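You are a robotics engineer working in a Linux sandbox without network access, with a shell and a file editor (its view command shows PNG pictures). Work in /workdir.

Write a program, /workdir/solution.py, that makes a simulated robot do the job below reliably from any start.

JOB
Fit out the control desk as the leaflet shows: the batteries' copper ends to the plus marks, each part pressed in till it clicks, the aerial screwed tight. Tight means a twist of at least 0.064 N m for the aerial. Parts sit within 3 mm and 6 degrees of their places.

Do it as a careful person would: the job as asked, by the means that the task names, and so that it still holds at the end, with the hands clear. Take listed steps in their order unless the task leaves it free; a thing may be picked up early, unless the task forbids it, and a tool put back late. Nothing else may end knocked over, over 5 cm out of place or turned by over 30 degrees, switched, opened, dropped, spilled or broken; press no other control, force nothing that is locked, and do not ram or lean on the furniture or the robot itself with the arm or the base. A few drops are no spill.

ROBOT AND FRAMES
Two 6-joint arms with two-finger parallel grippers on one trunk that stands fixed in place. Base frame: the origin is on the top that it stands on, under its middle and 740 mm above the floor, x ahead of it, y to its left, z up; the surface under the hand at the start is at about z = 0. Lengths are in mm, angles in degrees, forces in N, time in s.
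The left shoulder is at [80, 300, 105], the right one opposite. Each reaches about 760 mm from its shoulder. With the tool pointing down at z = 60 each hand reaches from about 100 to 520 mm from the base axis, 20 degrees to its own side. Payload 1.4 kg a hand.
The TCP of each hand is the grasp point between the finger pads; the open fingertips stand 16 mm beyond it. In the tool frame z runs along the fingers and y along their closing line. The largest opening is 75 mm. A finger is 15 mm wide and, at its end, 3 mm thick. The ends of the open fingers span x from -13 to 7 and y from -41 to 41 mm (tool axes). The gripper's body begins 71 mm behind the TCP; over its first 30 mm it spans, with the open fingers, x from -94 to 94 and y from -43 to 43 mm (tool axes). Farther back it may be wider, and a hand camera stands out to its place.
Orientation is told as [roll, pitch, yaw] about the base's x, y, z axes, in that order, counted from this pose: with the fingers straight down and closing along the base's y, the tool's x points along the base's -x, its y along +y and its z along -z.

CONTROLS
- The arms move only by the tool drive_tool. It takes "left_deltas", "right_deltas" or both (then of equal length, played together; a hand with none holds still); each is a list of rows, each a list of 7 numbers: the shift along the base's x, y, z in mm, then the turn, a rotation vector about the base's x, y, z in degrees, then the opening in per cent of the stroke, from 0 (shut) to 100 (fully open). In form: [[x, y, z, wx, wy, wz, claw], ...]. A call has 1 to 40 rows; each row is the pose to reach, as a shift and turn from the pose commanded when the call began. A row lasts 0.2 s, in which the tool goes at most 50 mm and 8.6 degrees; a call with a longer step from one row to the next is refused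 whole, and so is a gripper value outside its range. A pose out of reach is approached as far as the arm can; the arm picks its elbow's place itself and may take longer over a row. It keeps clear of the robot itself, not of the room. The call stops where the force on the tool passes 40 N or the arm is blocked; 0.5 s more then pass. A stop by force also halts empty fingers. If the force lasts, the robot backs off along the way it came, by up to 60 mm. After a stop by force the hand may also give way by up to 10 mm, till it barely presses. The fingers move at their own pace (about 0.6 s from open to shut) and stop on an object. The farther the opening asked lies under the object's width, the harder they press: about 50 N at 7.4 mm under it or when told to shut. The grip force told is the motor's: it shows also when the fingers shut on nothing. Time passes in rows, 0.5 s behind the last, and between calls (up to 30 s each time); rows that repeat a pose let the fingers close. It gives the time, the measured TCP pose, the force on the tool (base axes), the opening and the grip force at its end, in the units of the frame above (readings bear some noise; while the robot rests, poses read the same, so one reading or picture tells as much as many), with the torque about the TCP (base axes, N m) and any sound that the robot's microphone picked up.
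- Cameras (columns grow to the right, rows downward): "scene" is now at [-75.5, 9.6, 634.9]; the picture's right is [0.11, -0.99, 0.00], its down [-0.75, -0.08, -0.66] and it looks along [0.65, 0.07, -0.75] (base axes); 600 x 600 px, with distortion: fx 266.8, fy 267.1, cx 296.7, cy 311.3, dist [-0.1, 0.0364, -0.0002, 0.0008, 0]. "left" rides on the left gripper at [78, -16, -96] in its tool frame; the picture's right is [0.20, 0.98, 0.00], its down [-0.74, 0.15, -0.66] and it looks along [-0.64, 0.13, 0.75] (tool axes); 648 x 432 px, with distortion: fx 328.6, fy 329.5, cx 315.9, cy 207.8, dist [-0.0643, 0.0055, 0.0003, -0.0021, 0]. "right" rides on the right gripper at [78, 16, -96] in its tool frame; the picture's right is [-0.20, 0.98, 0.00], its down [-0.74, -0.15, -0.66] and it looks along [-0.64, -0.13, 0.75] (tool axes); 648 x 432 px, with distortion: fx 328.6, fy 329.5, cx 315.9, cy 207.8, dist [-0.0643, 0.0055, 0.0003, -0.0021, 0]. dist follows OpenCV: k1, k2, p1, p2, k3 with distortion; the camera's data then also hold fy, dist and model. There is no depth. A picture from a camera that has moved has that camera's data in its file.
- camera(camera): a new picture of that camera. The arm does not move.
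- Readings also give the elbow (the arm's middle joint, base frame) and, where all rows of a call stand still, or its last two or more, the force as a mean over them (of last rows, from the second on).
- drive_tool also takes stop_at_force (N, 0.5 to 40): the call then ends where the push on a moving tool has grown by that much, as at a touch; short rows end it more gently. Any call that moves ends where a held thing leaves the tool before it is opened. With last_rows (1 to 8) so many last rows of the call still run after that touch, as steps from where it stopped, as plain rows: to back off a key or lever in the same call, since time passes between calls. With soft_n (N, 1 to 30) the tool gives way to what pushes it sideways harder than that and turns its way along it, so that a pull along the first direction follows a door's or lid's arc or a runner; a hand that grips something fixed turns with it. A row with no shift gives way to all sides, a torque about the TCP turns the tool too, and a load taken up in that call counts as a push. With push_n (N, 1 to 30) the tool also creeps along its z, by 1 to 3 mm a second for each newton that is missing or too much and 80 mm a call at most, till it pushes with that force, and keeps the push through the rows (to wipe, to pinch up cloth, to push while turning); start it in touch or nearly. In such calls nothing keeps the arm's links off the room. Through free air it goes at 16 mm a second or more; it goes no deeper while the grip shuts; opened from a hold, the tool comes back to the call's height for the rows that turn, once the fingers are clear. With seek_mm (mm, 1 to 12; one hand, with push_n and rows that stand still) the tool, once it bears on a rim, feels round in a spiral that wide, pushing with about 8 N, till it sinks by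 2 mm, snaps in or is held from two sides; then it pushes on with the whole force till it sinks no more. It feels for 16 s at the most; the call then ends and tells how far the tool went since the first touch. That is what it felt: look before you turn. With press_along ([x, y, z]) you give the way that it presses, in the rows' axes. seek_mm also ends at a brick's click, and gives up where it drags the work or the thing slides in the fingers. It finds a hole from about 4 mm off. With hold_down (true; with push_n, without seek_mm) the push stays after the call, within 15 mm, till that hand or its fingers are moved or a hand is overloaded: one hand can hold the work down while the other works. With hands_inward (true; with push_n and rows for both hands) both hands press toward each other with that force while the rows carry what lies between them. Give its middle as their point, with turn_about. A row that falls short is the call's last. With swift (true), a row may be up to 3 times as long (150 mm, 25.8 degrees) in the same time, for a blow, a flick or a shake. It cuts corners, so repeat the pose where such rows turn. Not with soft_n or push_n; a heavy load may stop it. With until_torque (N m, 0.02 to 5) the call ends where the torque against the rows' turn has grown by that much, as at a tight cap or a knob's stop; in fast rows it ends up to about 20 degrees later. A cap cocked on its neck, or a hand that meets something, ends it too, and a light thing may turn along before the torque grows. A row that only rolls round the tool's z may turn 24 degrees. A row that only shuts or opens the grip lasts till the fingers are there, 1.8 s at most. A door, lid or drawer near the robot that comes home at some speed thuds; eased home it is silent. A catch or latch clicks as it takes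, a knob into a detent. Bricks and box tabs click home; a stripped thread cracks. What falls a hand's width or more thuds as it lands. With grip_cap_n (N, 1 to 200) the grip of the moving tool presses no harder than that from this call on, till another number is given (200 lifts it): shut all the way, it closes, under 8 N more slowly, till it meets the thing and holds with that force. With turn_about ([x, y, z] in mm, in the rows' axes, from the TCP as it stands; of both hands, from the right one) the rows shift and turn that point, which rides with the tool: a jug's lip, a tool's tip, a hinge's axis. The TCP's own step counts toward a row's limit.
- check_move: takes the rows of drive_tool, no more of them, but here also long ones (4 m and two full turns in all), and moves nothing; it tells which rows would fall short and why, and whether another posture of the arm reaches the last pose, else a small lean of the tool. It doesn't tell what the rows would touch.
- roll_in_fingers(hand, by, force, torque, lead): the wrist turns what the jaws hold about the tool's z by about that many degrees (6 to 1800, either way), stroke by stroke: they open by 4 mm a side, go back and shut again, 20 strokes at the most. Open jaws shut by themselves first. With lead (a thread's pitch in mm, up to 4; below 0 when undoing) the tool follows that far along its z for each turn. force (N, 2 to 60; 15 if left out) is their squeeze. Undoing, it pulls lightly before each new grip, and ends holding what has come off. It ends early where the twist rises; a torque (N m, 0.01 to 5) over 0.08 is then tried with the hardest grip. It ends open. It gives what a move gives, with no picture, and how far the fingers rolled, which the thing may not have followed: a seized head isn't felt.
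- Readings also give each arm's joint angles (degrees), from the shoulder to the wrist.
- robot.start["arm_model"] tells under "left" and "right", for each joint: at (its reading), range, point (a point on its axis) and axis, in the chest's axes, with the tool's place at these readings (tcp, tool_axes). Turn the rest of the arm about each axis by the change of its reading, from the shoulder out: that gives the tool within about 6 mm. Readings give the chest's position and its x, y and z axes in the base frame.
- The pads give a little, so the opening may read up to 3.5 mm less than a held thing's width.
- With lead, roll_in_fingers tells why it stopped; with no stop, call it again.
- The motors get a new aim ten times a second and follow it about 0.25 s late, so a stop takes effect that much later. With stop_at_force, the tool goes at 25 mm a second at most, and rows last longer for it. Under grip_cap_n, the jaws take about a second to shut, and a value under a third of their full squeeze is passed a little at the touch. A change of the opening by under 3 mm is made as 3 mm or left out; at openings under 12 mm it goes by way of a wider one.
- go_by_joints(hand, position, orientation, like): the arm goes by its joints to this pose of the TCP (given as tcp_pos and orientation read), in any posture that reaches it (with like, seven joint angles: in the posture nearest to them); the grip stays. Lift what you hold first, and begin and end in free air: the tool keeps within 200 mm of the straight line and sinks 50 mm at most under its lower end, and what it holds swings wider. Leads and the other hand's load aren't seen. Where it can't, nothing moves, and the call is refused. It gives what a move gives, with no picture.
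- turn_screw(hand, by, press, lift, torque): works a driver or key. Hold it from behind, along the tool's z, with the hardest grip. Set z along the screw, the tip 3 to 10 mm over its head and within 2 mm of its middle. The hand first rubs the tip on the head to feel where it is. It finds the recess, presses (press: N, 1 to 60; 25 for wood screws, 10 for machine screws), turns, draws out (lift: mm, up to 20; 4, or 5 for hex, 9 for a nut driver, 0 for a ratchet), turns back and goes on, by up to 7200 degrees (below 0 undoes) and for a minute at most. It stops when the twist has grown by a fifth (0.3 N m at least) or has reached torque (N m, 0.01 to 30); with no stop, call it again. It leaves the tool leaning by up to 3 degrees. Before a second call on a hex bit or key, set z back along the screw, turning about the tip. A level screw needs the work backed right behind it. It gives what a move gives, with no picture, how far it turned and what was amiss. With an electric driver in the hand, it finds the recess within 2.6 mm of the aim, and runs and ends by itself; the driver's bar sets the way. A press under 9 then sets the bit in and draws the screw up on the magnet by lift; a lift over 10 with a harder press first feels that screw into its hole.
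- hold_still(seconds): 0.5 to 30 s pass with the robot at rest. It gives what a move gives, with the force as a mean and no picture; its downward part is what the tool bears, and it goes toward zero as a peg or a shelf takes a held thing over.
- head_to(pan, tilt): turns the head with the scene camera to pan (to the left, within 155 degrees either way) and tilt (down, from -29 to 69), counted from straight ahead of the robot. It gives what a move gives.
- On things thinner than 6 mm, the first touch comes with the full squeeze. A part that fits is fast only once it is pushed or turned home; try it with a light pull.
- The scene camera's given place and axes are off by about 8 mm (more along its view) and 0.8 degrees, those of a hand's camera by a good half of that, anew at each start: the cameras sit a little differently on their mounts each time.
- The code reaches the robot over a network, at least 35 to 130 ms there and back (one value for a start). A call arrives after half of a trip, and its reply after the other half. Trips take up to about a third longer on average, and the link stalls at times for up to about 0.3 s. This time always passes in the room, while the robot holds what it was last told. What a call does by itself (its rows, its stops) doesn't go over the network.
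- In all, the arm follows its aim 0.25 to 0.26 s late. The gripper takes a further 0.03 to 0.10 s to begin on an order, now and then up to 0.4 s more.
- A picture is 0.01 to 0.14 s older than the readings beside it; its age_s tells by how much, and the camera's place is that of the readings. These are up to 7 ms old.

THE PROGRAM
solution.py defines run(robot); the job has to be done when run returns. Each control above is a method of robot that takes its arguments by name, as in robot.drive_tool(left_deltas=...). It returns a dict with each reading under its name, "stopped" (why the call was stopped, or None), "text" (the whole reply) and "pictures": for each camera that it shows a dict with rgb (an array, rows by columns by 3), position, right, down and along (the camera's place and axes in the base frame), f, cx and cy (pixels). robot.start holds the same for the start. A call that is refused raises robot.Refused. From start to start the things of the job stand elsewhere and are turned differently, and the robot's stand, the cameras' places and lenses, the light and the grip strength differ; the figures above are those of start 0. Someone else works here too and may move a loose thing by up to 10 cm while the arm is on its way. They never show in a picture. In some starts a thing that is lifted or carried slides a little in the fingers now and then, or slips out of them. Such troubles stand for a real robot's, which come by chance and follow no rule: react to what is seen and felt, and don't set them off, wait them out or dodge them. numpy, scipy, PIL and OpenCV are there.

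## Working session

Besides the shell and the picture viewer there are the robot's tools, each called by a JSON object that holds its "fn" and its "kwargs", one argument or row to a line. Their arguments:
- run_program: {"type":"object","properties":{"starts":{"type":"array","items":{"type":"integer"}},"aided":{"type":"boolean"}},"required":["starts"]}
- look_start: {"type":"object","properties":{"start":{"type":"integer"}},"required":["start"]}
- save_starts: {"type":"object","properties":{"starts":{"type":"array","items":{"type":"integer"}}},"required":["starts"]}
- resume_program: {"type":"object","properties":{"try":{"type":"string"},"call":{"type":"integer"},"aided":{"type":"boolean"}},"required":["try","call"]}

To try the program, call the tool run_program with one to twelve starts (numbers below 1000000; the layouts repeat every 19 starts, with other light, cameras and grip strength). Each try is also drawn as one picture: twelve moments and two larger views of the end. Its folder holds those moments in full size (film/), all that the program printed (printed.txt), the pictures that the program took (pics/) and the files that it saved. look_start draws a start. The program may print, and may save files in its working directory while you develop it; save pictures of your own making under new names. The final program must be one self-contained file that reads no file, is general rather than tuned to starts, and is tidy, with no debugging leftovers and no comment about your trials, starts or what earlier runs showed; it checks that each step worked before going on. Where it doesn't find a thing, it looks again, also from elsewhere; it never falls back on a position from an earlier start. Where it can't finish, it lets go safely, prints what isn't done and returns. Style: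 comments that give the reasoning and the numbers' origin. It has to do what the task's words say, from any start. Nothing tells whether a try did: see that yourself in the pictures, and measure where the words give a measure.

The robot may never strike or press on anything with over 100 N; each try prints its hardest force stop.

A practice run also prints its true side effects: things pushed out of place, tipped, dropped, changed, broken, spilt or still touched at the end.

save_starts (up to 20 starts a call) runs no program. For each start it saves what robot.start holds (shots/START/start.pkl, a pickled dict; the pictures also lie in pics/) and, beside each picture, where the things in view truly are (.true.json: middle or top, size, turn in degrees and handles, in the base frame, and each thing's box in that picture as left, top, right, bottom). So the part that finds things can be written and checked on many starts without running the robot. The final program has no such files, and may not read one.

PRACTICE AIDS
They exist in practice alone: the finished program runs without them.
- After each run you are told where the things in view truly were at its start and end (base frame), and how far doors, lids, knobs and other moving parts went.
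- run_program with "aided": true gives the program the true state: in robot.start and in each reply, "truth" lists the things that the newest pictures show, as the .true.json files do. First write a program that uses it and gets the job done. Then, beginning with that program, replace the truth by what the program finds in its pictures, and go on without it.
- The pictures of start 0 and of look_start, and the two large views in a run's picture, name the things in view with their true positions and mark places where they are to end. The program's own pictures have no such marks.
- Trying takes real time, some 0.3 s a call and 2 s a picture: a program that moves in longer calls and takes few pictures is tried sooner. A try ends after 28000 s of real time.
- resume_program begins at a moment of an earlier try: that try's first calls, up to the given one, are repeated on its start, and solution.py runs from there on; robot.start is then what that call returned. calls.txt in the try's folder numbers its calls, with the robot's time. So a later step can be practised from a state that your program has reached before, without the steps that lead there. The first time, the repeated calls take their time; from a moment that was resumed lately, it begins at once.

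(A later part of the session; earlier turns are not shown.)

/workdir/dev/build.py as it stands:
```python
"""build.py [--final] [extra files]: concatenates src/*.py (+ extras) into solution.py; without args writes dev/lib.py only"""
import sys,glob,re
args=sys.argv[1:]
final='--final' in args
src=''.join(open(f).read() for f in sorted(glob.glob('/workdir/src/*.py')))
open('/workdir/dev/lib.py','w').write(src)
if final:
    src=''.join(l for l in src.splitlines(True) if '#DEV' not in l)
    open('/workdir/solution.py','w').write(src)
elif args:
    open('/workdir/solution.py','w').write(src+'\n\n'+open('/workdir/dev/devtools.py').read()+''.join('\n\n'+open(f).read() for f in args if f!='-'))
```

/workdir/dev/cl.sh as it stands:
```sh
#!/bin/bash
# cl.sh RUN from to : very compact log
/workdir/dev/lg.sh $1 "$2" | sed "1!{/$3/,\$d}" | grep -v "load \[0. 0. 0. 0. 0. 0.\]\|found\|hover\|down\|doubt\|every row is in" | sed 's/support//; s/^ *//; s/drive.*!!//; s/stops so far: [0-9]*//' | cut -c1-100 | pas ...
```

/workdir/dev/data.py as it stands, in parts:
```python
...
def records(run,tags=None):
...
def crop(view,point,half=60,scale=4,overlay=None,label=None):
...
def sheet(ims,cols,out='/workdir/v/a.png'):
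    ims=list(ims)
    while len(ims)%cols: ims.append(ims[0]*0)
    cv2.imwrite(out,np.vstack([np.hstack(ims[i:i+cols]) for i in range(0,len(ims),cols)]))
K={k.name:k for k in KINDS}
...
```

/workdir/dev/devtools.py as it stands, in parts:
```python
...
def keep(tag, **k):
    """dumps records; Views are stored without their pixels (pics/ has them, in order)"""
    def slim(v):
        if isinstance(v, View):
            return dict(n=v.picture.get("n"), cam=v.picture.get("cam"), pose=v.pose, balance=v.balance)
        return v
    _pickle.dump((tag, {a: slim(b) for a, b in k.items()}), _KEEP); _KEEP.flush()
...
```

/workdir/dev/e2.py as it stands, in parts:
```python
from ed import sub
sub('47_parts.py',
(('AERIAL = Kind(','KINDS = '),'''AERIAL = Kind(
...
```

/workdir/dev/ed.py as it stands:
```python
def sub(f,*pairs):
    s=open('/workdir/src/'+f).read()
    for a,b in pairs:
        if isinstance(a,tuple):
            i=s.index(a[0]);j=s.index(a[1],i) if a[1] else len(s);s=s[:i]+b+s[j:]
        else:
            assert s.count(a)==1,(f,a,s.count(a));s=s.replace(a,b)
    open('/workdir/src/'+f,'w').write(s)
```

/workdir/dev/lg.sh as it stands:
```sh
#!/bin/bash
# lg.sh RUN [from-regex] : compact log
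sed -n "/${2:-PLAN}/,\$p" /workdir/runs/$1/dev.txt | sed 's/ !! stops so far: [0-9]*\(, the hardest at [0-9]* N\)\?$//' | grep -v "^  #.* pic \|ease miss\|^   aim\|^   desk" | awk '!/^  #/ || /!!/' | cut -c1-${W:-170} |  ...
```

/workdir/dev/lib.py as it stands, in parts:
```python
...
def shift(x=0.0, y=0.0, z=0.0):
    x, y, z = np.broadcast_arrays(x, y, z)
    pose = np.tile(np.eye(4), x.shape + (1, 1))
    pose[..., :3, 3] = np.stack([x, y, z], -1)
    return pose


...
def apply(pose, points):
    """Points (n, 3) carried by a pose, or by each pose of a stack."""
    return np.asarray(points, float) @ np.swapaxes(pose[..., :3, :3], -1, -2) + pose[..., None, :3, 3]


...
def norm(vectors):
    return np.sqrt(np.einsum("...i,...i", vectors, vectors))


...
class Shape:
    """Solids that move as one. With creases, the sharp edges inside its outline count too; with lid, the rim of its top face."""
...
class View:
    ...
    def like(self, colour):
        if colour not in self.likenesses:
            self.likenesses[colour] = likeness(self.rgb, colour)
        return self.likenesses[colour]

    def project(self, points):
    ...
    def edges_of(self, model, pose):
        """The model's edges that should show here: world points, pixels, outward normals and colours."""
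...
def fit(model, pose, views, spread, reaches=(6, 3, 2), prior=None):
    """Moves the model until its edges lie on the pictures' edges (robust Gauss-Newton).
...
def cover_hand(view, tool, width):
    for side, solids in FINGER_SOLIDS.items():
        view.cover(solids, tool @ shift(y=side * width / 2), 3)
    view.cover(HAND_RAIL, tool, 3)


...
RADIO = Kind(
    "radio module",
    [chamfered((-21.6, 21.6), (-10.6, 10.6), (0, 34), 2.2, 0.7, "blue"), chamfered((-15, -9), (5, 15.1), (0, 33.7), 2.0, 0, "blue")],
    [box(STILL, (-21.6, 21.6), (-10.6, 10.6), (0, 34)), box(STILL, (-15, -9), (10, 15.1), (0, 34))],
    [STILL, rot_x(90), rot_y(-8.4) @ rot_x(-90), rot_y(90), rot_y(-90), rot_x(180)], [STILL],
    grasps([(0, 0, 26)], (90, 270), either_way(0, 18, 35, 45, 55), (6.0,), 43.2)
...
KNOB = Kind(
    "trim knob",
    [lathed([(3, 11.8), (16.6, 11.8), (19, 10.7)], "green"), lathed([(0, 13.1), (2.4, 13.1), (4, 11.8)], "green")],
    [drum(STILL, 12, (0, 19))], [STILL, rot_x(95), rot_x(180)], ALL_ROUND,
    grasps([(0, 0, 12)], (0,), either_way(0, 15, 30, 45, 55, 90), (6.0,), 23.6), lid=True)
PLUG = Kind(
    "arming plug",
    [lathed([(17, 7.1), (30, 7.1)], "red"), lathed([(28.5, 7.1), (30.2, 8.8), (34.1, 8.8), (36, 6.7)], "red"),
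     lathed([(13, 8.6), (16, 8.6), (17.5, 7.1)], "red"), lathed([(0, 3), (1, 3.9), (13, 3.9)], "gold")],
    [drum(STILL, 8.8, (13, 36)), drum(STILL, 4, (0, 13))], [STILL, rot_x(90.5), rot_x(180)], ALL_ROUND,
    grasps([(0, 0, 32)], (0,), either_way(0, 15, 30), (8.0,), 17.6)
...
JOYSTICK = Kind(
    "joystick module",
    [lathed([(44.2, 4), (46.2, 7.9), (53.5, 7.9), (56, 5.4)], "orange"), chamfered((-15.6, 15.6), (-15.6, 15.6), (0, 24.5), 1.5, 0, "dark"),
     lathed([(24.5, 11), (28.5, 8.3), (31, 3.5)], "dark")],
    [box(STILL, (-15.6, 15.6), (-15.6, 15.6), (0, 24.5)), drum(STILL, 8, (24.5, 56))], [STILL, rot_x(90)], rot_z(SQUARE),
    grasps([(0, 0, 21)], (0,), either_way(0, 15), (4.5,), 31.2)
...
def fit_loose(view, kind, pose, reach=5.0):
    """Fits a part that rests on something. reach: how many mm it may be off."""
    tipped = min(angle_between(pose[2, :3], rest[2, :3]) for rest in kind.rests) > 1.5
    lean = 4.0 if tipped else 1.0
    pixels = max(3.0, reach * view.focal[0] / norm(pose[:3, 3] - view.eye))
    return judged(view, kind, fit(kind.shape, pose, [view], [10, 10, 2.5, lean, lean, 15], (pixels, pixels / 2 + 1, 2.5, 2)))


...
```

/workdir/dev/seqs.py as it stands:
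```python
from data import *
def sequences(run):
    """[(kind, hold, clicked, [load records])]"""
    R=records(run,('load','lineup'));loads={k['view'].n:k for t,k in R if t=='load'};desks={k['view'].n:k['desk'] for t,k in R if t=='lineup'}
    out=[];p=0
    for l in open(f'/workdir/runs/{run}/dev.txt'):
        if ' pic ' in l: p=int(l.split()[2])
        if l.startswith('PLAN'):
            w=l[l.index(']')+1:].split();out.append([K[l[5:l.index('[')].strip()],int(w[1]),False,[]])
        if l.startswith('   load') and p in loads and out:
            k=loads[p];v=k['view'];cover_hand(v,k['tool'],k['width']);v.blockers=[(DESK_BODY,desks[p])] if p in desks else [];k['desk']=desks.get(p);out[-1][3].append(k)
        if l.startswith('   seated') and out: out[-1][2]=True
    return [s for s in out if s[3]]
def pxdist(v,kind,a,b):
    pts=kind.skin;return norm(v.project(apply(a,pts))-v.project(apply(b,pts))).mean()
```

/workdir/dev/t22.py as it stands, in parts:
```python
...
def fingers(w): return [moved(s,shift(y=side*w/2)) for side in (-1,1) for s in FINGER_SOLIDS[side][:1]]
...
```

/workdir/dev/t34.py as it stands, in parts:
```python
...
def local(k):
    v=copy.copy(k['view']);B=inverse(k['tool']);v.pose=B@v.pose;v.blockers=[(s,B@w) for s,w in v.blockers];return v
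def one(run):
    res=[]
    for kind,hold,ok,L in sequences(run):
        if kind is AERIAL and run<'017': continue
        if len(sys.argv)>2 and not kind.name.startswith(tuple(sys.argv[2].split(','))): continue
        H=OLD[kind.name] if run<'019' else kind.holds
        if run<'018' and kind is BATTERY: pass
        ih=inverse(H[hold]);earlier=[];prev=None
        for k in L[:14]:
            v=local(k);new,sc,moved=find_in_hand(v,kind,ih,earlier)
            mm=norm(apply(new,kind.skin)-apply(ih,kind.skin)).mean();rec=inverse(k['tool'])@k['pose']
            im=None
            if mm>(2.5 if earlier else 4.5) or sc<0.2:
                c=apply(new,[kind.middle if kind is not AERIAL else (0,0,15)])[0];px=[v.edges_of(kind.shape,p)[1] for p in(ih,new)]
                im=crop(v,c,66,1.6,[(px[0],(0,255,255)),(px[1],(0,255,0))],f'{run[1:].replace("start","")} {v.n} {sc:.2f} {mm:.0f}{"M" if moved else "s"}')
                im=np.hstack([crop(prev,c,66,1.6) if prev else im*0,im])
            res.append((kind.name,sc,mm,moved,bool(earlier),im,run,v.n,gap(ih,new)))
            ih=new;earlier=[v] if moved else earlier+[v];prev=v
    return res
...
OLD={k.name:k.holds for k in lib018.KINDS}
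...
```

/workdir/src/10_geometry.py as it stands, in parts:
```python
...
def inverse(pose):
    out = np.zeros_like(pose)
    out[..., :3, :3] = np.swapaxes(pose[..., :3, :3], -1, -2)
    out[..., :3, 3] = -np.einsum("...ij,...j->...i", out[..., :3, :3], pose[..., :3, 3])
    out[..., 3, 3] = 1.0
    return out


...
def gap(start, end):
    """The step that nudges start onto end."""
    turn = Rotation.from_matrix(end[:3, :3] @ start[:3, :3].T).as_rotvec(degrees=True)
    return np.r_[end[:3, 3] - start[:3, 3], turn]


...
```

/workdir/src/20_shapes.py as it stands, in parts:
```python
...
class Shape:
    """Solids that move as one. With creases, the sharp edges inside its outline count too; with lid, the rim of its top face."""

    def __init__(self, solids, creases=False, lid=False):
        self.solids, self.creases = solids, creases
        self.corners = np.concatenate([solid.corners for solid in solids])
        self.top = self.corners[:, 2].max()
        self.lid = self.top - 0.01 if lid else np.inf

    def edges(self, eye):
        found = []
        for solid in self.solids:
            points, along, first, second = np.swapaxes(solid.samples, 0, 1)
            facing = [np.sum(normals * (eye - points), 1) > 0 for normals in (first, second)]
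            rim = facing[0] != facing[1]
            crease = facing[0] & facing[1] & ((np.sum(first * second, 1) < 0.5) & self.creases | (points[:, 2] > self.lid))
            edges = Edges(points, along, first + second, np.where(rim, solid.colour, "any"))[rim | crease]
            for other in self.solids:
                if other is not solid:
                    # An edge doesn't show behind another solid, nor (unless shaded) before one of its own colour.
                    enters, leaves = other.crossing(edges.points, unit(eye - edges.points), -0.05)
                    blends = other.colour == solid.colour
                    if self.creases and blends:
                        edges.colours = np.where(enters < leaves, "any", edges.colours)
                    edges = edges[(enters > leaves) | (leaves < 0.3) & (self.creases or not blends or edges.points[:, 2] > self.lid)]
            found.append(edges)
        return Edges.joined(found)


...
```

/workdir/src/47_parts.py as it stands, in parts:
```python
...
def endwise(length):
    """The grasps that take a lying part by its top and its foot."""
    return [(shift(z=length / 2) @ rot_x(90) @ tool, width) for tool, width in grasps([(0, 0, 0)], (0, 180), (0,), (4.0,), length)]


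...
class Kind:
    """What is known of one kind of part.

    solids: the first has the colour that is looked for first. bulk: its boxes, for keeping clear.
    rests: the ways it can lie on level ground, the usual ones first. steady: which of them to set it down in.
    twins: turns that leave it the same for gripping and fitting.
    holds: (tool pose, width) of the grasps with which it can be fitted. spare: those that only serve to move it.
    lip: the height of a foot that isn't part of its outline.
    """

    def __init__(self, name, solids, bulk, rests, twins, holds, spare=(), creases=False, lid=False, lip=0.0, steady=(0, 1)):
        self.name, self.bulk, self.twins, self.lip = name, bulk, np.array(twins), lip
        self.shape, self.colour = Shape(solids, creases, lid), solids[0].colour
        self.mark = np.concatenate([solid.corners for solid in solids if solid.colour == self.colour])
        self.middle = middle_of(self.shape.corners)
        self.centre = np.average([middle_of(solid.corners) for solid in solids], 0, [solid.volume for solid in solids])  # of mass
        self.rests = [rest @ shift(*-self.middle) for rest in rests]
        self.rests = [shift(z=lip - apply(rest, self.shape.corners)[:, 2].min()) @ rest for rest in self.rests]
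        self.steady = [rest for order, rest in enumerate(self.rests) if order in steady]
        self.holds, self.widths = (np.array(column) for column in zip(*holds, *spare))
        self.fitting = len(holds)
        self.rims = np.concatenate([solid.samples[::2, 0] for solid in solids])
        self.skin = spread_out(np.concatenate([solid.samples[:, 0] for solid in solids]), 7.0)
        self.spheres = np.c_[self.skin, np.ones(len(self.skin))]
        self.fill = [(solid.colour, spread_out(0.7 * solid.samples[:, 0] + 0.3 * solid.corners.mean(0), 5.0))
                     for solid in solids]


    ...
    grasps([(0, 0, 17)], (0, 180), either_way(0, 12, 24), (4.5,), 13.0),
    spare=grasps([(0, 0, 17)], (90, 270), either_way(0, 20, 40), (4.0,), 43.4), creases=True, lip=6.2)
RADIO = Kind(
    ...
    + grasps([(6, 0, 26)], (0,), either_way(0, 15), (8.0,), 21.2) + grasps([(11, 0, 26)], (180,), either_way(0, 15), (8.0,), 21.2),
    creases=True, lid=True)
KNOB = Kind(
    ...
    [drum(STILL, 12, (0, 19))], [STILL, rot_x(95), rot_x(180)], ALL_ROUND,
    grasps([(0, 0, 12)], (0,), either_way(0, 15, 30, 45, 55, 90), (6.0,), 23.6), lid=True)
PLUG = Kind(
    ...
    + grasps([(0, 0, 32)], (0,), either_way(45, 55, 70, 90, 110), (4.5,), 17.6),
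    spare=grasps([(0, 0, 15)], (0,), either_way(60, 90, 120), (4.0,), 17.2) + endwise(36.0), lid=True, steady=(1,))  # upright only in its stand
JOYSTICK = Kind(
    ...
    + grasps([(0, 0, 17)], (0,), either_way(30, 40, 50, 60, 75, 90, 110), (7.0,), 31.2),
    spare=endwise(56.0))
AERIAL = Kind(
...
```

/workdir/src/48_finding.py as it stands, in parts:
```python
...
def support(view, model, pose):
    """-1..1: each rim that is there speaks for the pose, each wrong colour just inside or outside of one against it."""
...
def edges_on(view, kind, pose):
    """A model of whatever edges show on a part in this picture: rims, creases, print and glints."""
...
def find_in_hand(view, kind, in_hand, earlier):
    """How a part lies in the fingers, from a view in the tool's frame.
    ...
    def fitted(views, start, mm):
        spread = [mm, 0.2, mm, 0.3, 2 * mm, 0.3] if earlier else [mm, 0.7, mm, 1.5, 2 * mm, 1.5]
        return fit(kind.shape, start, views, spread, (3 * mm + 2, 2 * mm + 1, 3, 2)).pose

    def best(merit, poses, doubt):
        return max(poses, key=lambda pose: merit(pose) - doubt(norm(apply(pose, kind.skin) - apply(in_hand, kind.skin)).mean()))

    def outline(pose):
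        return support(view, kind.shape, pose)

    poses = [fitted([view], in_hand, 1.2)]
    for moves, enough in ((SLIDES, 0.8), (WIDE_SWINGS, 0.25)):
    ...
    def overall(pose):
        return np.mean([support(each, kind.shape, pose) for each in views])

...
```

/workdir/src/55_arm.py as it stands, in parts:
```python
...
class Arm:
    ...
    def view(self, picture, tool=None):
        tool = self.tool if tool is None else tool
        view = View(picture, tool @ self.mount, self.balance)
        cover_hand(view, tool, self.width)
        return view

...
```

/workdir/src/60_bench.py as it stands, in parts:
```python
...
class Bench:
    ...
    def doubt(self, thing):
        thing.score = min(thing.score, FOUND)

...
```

View /workdir/runs/018_start55/film.png

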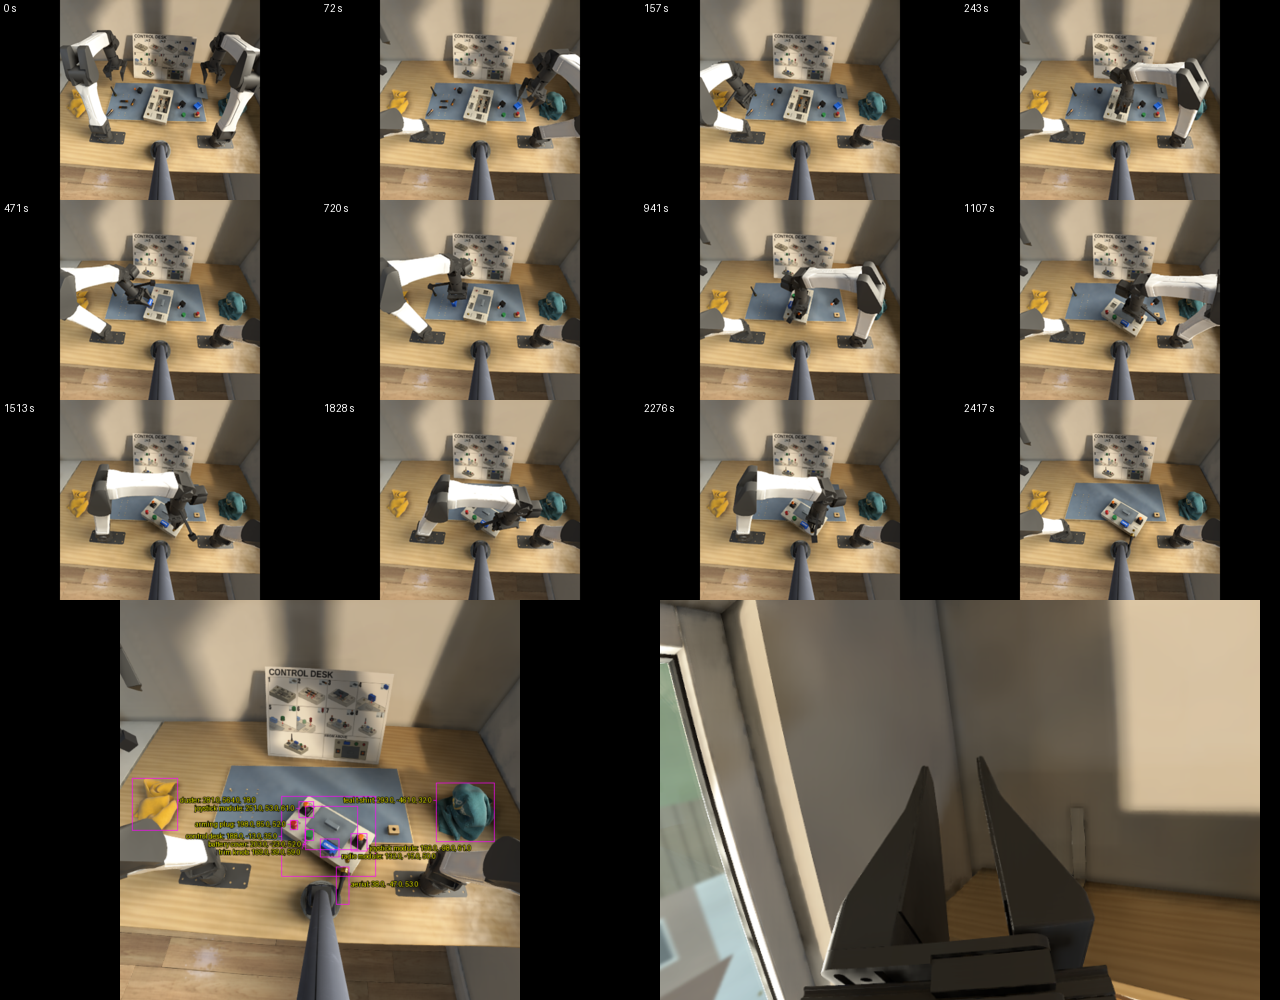

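```bash
cd /workdir; for s in 40 43 44 45 47 51 53 54; do echo "$s $(dev/cl.sh 018_start$s "PLAN aerial" "zzzz" | tr '|' '\n' | grep -v "^load\|^#\|^stroke" | sed 's/of 8//; s/PLAN aerial.*\] /P /' | paste -sd' ' | cut -c1-520)"; done; cat /tmp/t34.out
```

```text
40 P left 0 1.58 False touch [-3.1 3.4 5.4 -0. 0.3 -0.1]  z 95.55 touch [ 1.1 1.7 1.1 0.4 -0.2 0. ]  z 92.04 seated [ 0.2 0.5 3.3 0.4 -0.1 -0.1] 0.85 0.66 seated [-0.1 -0.4 1. 0.7 -0. 0.1] 0.81 0.72
43 P left 0 1.67 False touch [-1.8 3.5 7.3 0.1 0.1 -0.1]  z 94.74 touch [ 0.5 0.1 5.5 1.5 -2.5 0.2]  z 89.88 seated [ 0.5 0.3 3.3 1.6 -1.2 0. ] 0.76 0.49 seated [-0.2 0.3 0.3 0.2 0.1 -0.1] 0.71 0.55
44 P left 0 8.93 False touch [ 1.1 -4. 6.6 -1.8 2.5 -0. ]  z 95.72 touch [ 0.1 -1.3 6.7 0.2 -2.5 0.1]  z 95.34 touch [-0.1 -0.7 6.3 -0.5 0.5 -0.4]  z 95.59 touch [-1.3 -0.4 6. -0.6 0. 0.1]  z 95.49 touch [ 0.7 -0.7 7.1 -1.7 1.7 -0.1]  z 95.6 touch [ 0.6 -0.2 7. -0.5 -0.4 0.3]  z 95.68 touch [-0.8 0.6 5.9 0.9 -1.5 0. ]  z 95.64 touch [ 0.2 0.5 6.9 -1.5 2.1 -0.3]  z 95.97 SETBACK the aerial doesn't go onto its stud P left 0 9.24 False touch [ 1.7 -3.5 4.9 -1.1 0.9 -0.1]  z 96.52 touch [-1.2 -1.4 3. -0.3 -0. -0.3]  z 92.
45 P left 0 4.62 False touch [ 1.9 -3.3 6.6 -0.3 0.1 -0.1]  z 97.87 touch [-0.6 -0. 4.4 -1.1 3.1 -0.7]  z 92.43 seated [-0.1 -0.1 2.8 -0.2 0.3 -0. ] 0.86 0.66 seated [ 0.4 0.1 0.3 0.6 -0.4 -0.1] 0.76 0.7
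47 P left 0 4.66 False touch [-3.3 -0.9 8.5 -0.2 -0.5 -0.6]  z 94.84 touch [ 0.5 1.3 11. 0.2 -0.1 0.1]  z 94.68 touch [-0.3 -1. 6. 0.8 -0.5 -0.1]  z 90.28 seated [-0.1 0.5 4.6 0.9 -0.4 0. ] 0.82 0.58 seated [-0.1 -0.1 0.2 -0.1 -0.2 -0.3] 0.8 0.67
51 P left 0 7.92 False touch [ 2.9 -3.3 8.6 -0.2 -0. -0.2]  z 96.97 touch [-0.8 -0.3 8.3 -0.5 -0. -0.2]  z 96.56 touch [-1.5 -1.6 -0.8 -0.3 0.1 -0.3]  z 92.79 seated [-1. -0.6 -1.1 0.1 -0.3 0.2] 0.72 0.72 SETBACK the desk isn't where it was
53 P left 0 3.98 False touch [-3. 1.2 4.9 -0.1 -0.2 0. ]  z 94.67 touch [ 1.1 0.5 4.6 0.2 -0. -0.1]  z 95.04 touch [ 0.9 1.6 0.2 0. -0.5 -0.3]  z 90.38 seated [ 0.2 0.1 2.2 -0.1 0.5 -0.1] 0.83 0.69 seated [ 0.4 0.1 -0.2 1. 0.7 0. ] 0.81 0.7
54 P left 0 6.02 False touch [-3.3 1.4 4.9 -0.2 -0.2 -0. ]  z 97.42 touch [ 1. 3.2 -0.3 0.6 -0.1 0.1]  z 92.36 seated [-0.7 -0.2 4.4 0.1 -0.2 -0.2] 0.82 0.64 seated [-0.1 -0. 1.1 0.1 -0.2 0.1] 0.81 0.66
```

```bash
cd /workdir/dev; cat data.py; sleep 200; cat /tmp/t34.out
```

```text
import sys,pickle,glob,json,os
sys.path.insert(0,'/workdir/dev')
from lib import *
np.set_printoptions(precision=1,suppress=True,linewidth=220)
def picfiles(run): return [f for f in sorted(glob.glob(f'/workdir/runs/{run}/pics/*.png'),key=lambda f:int(os.path.basename(f).split('_')[0])) if not os.path.basename(f).startswith('000')]
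def loadpic(f):
    j=json.load(open(f[:-4]+'.json'));j['rgb']=cv2.imread(f)[...,::-1].copy()
    if 'f' not in j: print(list(j))
    return j
def records(run,tags=None):
    F=picfiles(run);out=[]
    with open(f'/workdir/runs/{run}/keep.pkl','rb') as fh:
        while True:
            try: tag,k=pickle.load(fh)
            except EOFError: break
            if tags and tag not in tags: continue
            for a,b in list(k.items()):
                if isinstance(b,dict) and 'cam' in b and b['n']:
                    k[a]=View(loadpic(F[b['n']-1]),b['pose'],b['balance']);k[a].file=F[b['n']-1];k[a].n=b['n']
            out.append((tag,k))
    return out
def crop(view,point,half=60,scale=4,overlay=None,label=None):
    c=view.project(np.array([point],float))[0];x0,y0=np.round(c-half).astype(int)
    M=np.array([[scale,0,-x0*scale+(scale-1)/2],[0,scale,-y0*scale+(scale-1)/2]],float)
    im=cv2.warpAffine(view.picture['rgb'][...,::-1],M,(int(2*half*scale),)*2,flags=cv2.INTER_CUBIC)
    for px,col in overlay or []:
        for p in px@M[:,:2].T+M[:,2]: cv2.circle(im,tuple(int(round(v*4)) for v in p),4,col,-1,cv2.LINE_AA,2)
    im=im[::-1,::-1].copy()
    if label: cv2.putText(im,label,(3,14),0,0.45,(0,255,255),1,cv2.LINE_AA)
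    return im
def sheet(ims,cols,out='/workdir/v/a.png'):
    ims=list(ims)
    while len(ims)%cols: ims.append(ims[0]*0)
    cv2.imwrite(out,np.vstack([np.hstack(ims[i:i+cols]) for i in range(0,len(ims),cols)]))
K={k.name:k for k in KINDS}
def board_of(s):
    from layouts import layout
    L={t['name']:t for t in layout(s%19)};return shift(*L['radio board']['centre'][:2],9)@rot_z(L['radio board']['yaw']+90)
def prepared(run):
    s=int(run.split('start')[1]);R=records(run);B=board_of(s)
    end=[k for t,k in R if t=='end'][0];desk=desk_pose(*end['cal'][18:]);bal={}
    for t,k in R:
        if 'view' not in k: continue
        v=k['view'];cover_hand(v,v.pose@inverse(end['mounts'][k['hand']]),k['width'])
        if t=='desk' and k['hand'] not in bal:
            pts=apply(k['fit'],np.c_[(*grid(np.arange(-110,111,10.),[-62,26,62]),np.zeros(69))])
            px=v.project(pts);bal[k['hand']]=neutralising(v.lookup(v.picture['rgb'],px[v.shows(px)]))
        v.balance=np.float32(bal[k['hand']])
    return R,B,desk
def P(pos,ori):
    T=shift(*pos);T[:3,:3]=Rotation.from_euler('xyz',ori,degrees=True).as_matrix()@TOOL_DOWN[:3,:3];return T
battery 233 support pct [0.29, 0.5, 0.67, 0.73] first>4.5: 0 moved 43.0 moved>2.5 1.0 still>2.5 1.0
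battery cover 51 support pct [0.72, 0.73, 0.77, 0.79] first>4.5: 1 moved 12.0 moved>2.5 0.0 still>2.5 0.0
joystick module 334 support pct [0.26, 0.58, 0.71, 0.79] first>4.5: 1 moved 19.0 moved>2.5 3.0 still>2.5 2.0
aerial 169 support pct [0.13, 0.27, 0.42, 0.49] first>4.5: 0 moved 42.0 moved>2.5 3.0 still>2.5 2.0
17
```

View /workdir/v/a.png

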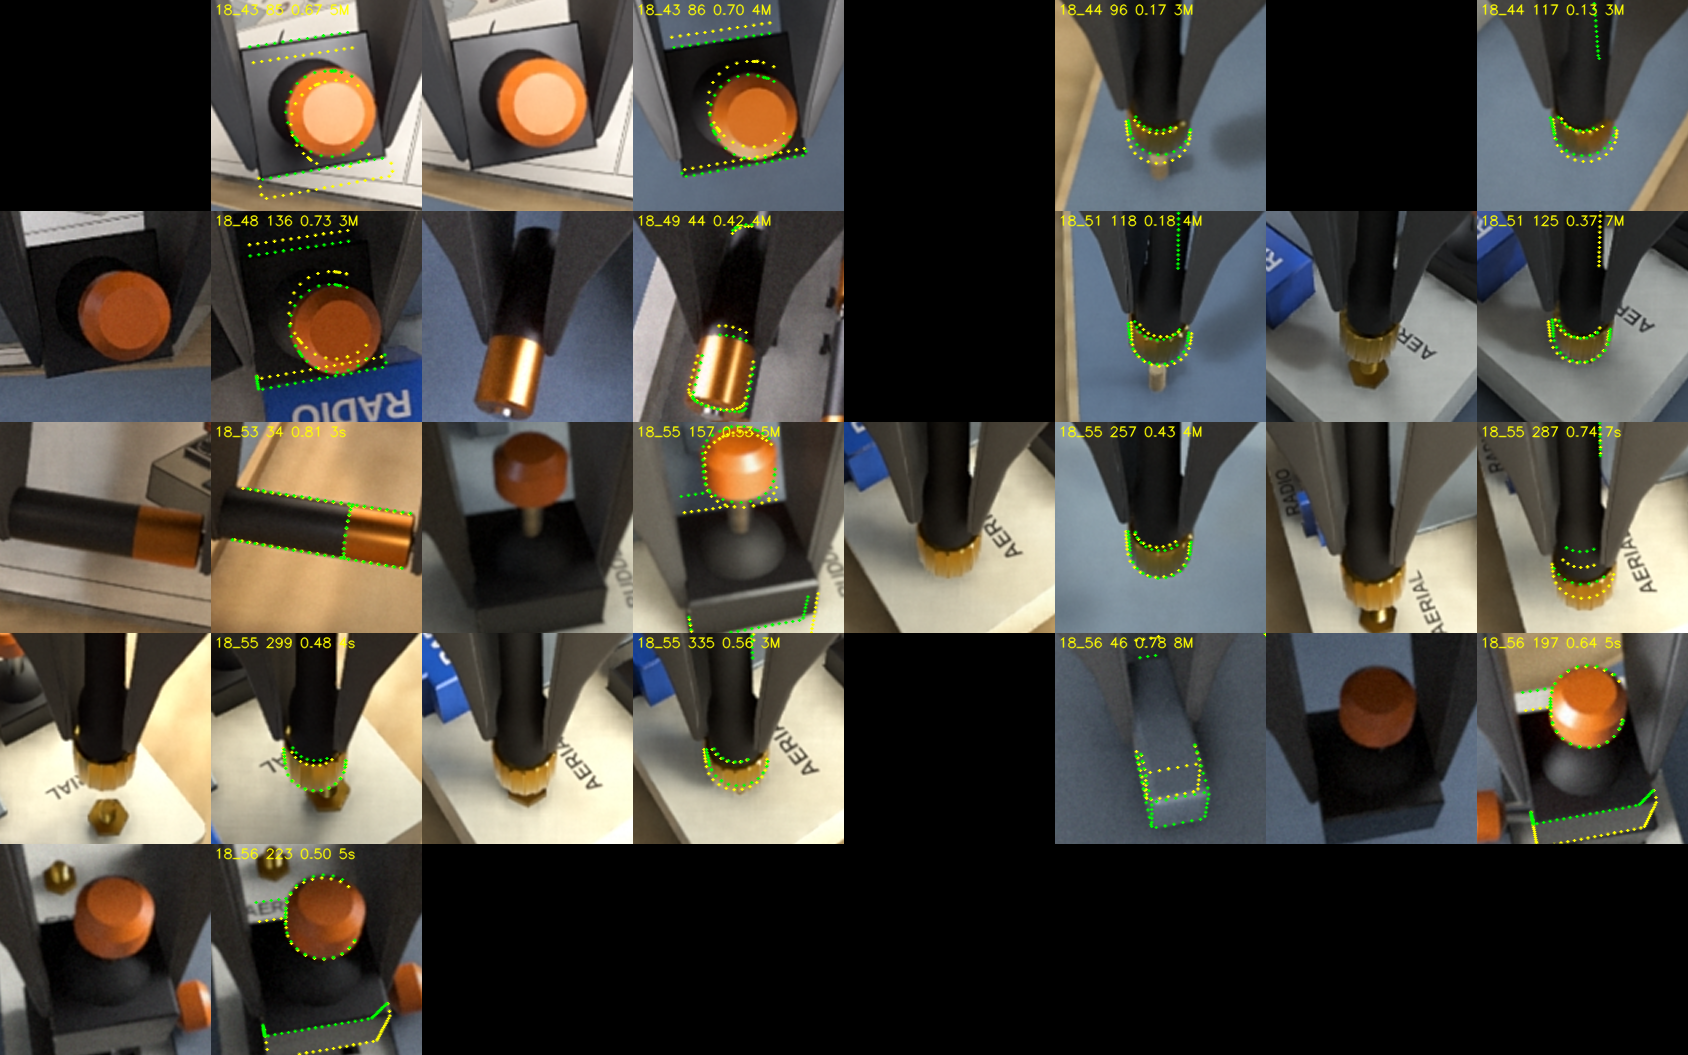

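```bash
cd /workdir/dev; python3 build.py; cat > t45.py <<'E'
# loose fits at the hovers with different edge sets
from data import *
import lib
from multiprocessing import Pool
def one(run):
    out=[]
    for t,k in records(run,('hover',)):
        kind=K[k['kind']]
        if kind not in (JOYSTICK,RADIO,KNOB,PLUG): continue
        v=k['view'];cover_hand(v,k['tool'],k['width']);r=[];keep=kind.shape
        for cr,lid in ((kind is RADIO,False),(kind in(RADIO,JOYSTICK),kind is not JOYSTICK)):
            kind.shape=Shape(keep.solids,cr,lid)
            fs=[fit_loose(v,kind,shift(*d)@k['pose'],7.0) for d in ((0,0,0),(3,2,0),(-3,2,0),(0,-4,0))]
            c=np.array([apply(f.pose,[kind.middle])[0] for f in fs])
            r+=[fs[0].score,np.mean([f.score for f in fs]),norm(c-c.mean(0)).max()]
        kind.shape=keep;out.append((kind.name,k['pose'][2,2]>0.8,*r))
    return out
if __name__=='__main__':
    res=sum(Pool(2).map(one,sorted(os.path.basename(r) for r in glob.glob('/workdir/runs/018*')),1),[])
    for key in sorted({r[:2] for r in res}):
        a=np.array([r[2:] for r in res if r[:2]==key]);p=lambda x:np.percentile(x,[0,10,50]).round(2).tolist();q=lambda x:np.percentile(x,[50,90,100]).round(1).tolist()
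        print(key[0][:8],key[1],len(a),'score',p(a[:,1]),'->',p(a[:,4]),'scatter',q(a[:,2]),'->',q(a[:,5]))
E
time python3 t45.py
```

```text
arming p False 24 score [0.56, 0.61, 0.8] -> [0.38, 0.41, 0.77] scatter [0.1, 0.3, 0.3] -> [0.1, 0.2, 0.7]
arming p True 3 score [0.37, 0.39, 0.5] -> [0.32, 0.35, 0.43] scatter [0.2, 4.6, 5.7] -> [0.2, 3.9, 4.9]
joystick False 67 score [0.04, 0.65, 0.72] -> [0.05, 0.57, 0.67] scatter [0.2, 2.5, 5.2] -> [0.3, 2.2, 7.0]
joystick True 44 score [0.01, 0.12, 0.83] -> [0.02, 0.15, 0.8] scatter [0.1, 5.0, 7.9] -> [0.1, 4.7, 10.4]
radio mo False 16 score [0.31, 0.45, 0.9] -> [0.34, 0.38, 0.88] scatter [0.0, 5.3, 18.4] -> [0.0, 1.3, 21.9]
radio mo True 12 score [0.73, 0.86, 0.94] -> [0.74, 0.79, 0.87] scatter [0.0, 0.0, 0.1] -> [0.1, 0.5, 0.7]
trim kno True 12 score [0.85, 0.88, 0.93] -> [0.83, 0.87, 0.9] scatter [0.1, 0.1, 0.1] -> [0.1, 0.1, 0.1]
real	0m34.143s
user	1m0.762s
sys	0m1.744s
```

```bash
cd /workdir/dev; cat > /tmp/e.py <<'E'
from ed import sub
sub('20_shapes.py',
(('''    """Solids that move as one. With''','''    def edges(self, eye):\n        found = []'''),
'''    """Solids that move as one. inner: the edges that count besides its outline, "creases" (the sharp ones) or "lid" (its top's rim)."""

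    def __init__(self, solids, inner=()):
        self.solids, self.creases = solids, "creases" in inner
        self.corners = np.concatenate([solid.corners for solid in solids])
        self.top = self.corners[:, 2].max()
        self.lid = self.top - 0.01 if "lid" in inner else np.inf

'''))
sub('47_parts.py',
("spare=(), creases=False, lid=False, lip=0.0","spare=(), inner=(), close=(), lip=0.0"),
("self.shape, self.colour = Shape(solids, creases, lid), solids[0].colour","self.shape, self.held, self.colour = Shape(solids, inner), Shape(solids, [*inner, *close]), solids[0].colour"),
("    lip: the height","    inner: the inner edges that show on it. close: those that only show from as near as the fingers.\n    lip: the height"),
("43.4), creases=True, lip","43.4), inner=[\"creases\"], lip"),
("    creases=True, lid=True)","    inner=[\"creases\"], close=[\"lid\"])"),
("23.6), lid=True)","23.6), close=[\"lid\"])"),
("endwise(36.0), lid=True,","endwise(36.0), close=[\"lid\"],"),
("spare=endwise(56.0))","spare=endwise(56.0), close=[\"creases\"])"))
sub('48_finding.py',
("        return fit(kind.shape, start, views, spread,","        return fit(kind.held, start, views, spread,"),
('''        return max(poses, key=lambda pose: merit(pose) - doubt(norm(apply(pose, kind.skin) - apply(in_hand, kind.skin)).mean()))
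''','''        def worth(pose):
            move = pose @ inverse(in_hand)
            mm = norm(apply(move, skin) - skin).mean()
            shown = norm(view.project(apply(move, rims)) - view.project(rims)).sum() / (len(rims) + 1e-9) / 3  # 3 px to the mm
            return merit(pose) - doubt(mm) - 0.04 * max(mm - 2.5 * shown, 0)  # a move that hardly shows is mostly noise

        return max(poses, key=worth)
'''),
("        return support(view, kind.shape, pose)\n\n    poses = [fitted","        return support(view, kind.held, pose)\n\n    skin, rims = apply(in_hand, kind.skin), view.edges_of(kind.held, in_hand)[0]\n    poses = [fitted"),
("support(each, kind.shape, pose)","support(each, kind.held, pose)"))
E
PYTHONPATH=. python3 /tmp/e.py; python3 build.py; sed -i 's/v.edges_of(kind.shape,p)/v.edges_of(kind.held,p)/' t34.py; time python3 t34.py 018_start44,018_start51,018_start55,018_start56,018_start43,018_start48 joy,aerial
```

```text
joystick module 202 support pct [0.34, 0.51, 0.63, 0.7] first>4.5: 1 moved 47.0 moved>2.5 3.0 still>2.5 2.0
aerial 134 support pct [0.13, 0.25, 0.4, 0.52] first>4.5: 0 moved 69.0 moved>2.5 4.0 still>2.5 4.0
18
real	3m55.377s
user	7m11.618s
sys	0m7.319s
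```

View /workdir/v/a.png

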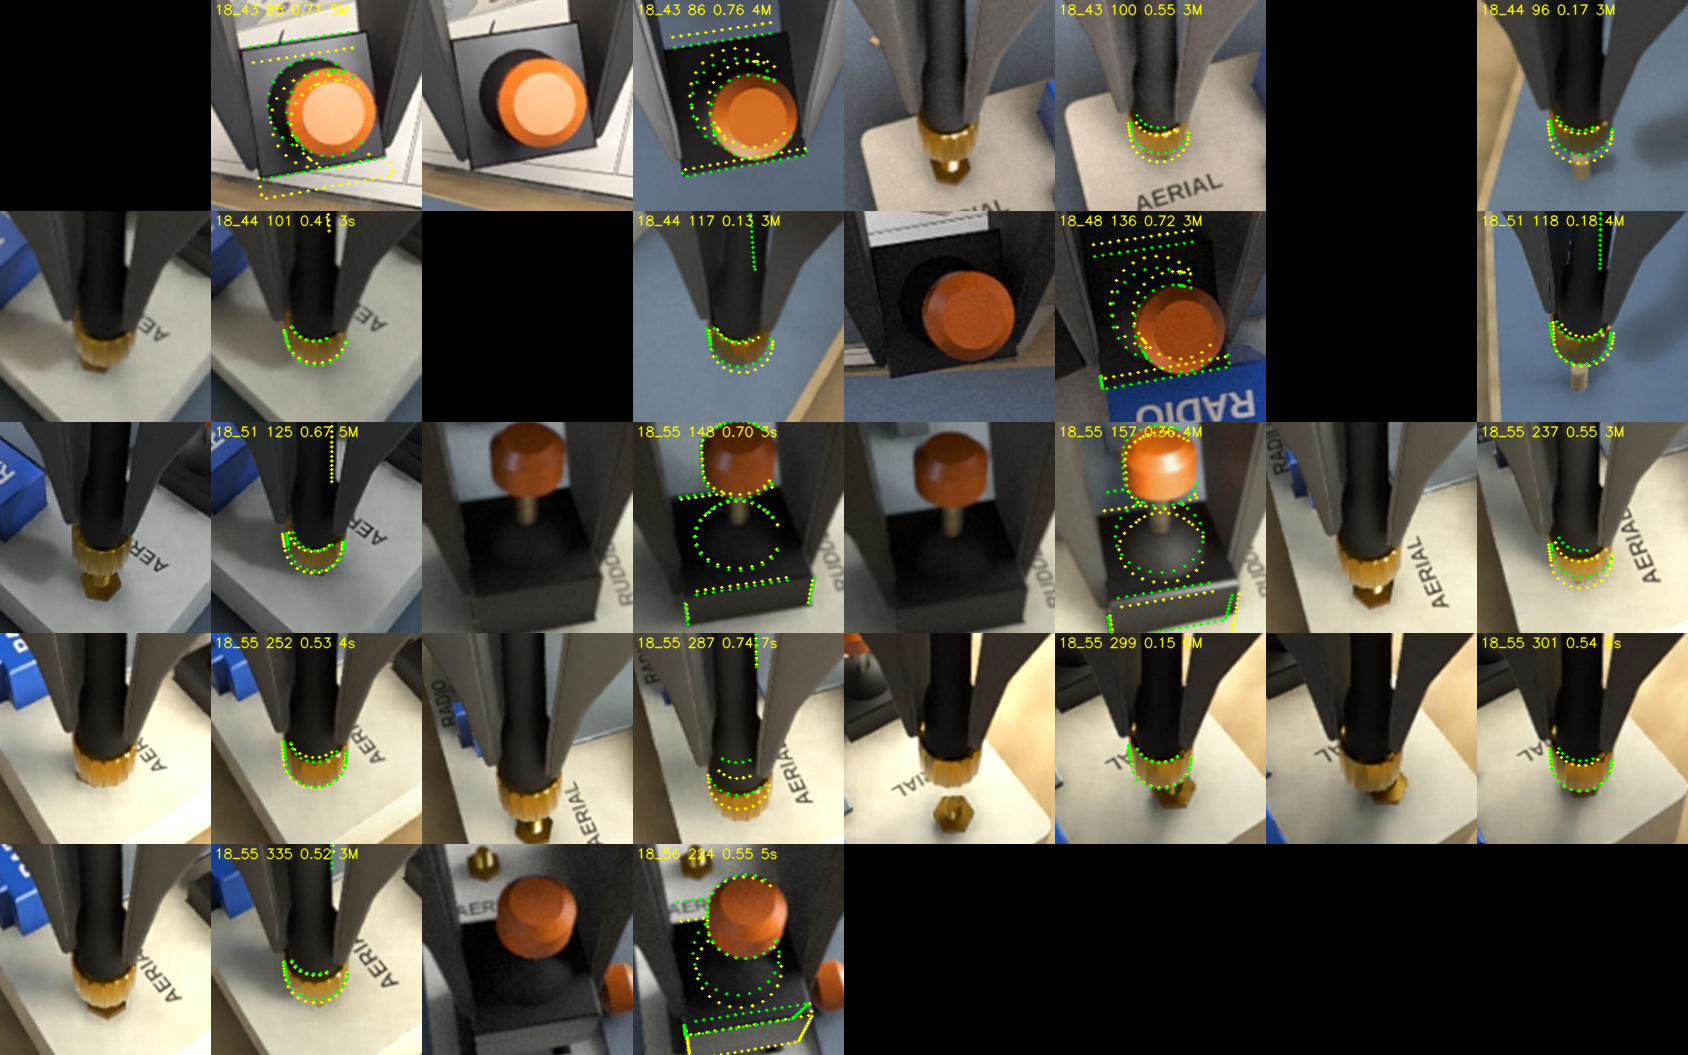

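```bash
cd /workdir/dev; cat > t46.py <<'E'
# score components where the in-hand estimate jumps
from t34 import *
import sys
ims=[]
for a in sys.argv[1:]:
    run,n=a.split(':');n=int(n);run='018_start'+run
    for kind,hold,ok,L in sequences(run):
        if n not in [k['view'].n for k in L]: continue
        ih=inverse(OLD[kind.name][hold]);earlier=[]
        for k in L:
            v=local(k);new,sc,moved=find_in_hand(v,kind,ih,earlier)
            if v.n==n:
                marks=edges_on(earlier[-1],kind,ih)
                for p in (ih,new):
                    print(a,'outline %.2f marks %.2f'%(support(v,kind.held,p),support(v,marks,p)),'earlier',[round(support(e,kind.held,p),2) for e in earlier],len(v.edges_of(kind.held,p)[1]),len(v.edges_of(marks,p)[1]),gap(inverse(OLD[kind.name][hold]),p))
                c=apply(ih,[(0,0,10)])[0]
                ims.append(crop(earlier[-1],c,40,4,[(earlier[-1].edges_of(marks,ih)[1],(255,0,255))]))
                ims.append(crop(v,c,40,4,[(v.edges_of(kind.held,p)[1],col) for p,col in((ih,(0,255,255)),(new,(0,255,0)))]))
                w=copy.copy(v);w.picture=dict(v.picture,rgb=np.uint8(255*np.dstack([v.like('gold'),v.like('gold')*0+v.blocked*.3,v.like('dark')])));ims.append(crop(w,c,40,4))
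                break
            ih=new;earlier=[v] if moved else earlier+[v]
sheet(ims,6)
E
python3 t46.py 43:100 55:237 55:287 51:125 44:96 56:224 2>&1 | cut -c1-200
```

```text
43:100 outline -0.21 marks 0.59 earlier [np.float64(0.57)] 32 163 [-2.   0.2 -0.7 -0.6 -5.  -0. ]
43:100 outline 0.55 marks 0.68 earlier [np.float64(0.26)] 24 143 [-3.4  0.1 -3.6 -0.8 -7.9 -0.1]
55:237 outline 0.01 marks 0.37 earlier [np.float64(0.79), np.float64(0.76)] 43 178 [-1.7 -0.1  1.5 -0.  -3.9  0. ]
55:237 outline 0.55 marks 0.39 earlier [np.float64(0.17), np.float64(0.27)] 29 147 [-4.5 -0.   0.3  0.  -4.9  0. ]
55:287 outline 0.55 marks 0.57 earlier [np.float64(0.49)] 40 174 [-2.8  0.4 -0.9  1.1  0.2 -0. ]
55:287 outline 0.73 marks 0.47 earlier [np.float64(0.75)] 32 112 [-3.1  0.6 -8.3  1.1 -0.5 -0. ]
51:125 outline 0.15 marks 0.38 earlier [np.float64(0.4)] 56 100 [ -2.8   0.7   1.2  -0.4 -10.4  -0. ]
51:125 outline 0.67 marks 0.68 earlier [np.float64(0.28)] 45 79 [ -6.    0.3   5.3  -0.8 -11.2  -0. ]
Traceback (most recent call last):
  File "/workdir/dev/t46.py", line 13, in <module>
    marks=edges_on(earlier[-1],kind,ih)
                   ~~~~~~~^^^^
IndexError: list index out of range
```

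```bash
cd /workdir/dev; python3 t46.py 43:100 55:237 55:287 51:125 56:224 2>&1 | tail -2| cut -c1-200
```

```text
56:224 outline 0.41 marks 0.78 earlier [np.float64(0.57), np.float64(0.42)] 110 392 [ 0.5  0.1 -1.4 -0.5 -0.2  0.6]
56:224 outline 0.59 marks 0.47 earlier [np.float64(0.51), np.float64(0.55)] 101 365 [-5.2  0.3 -6.3 -0.6 -9.6  0.7]
```

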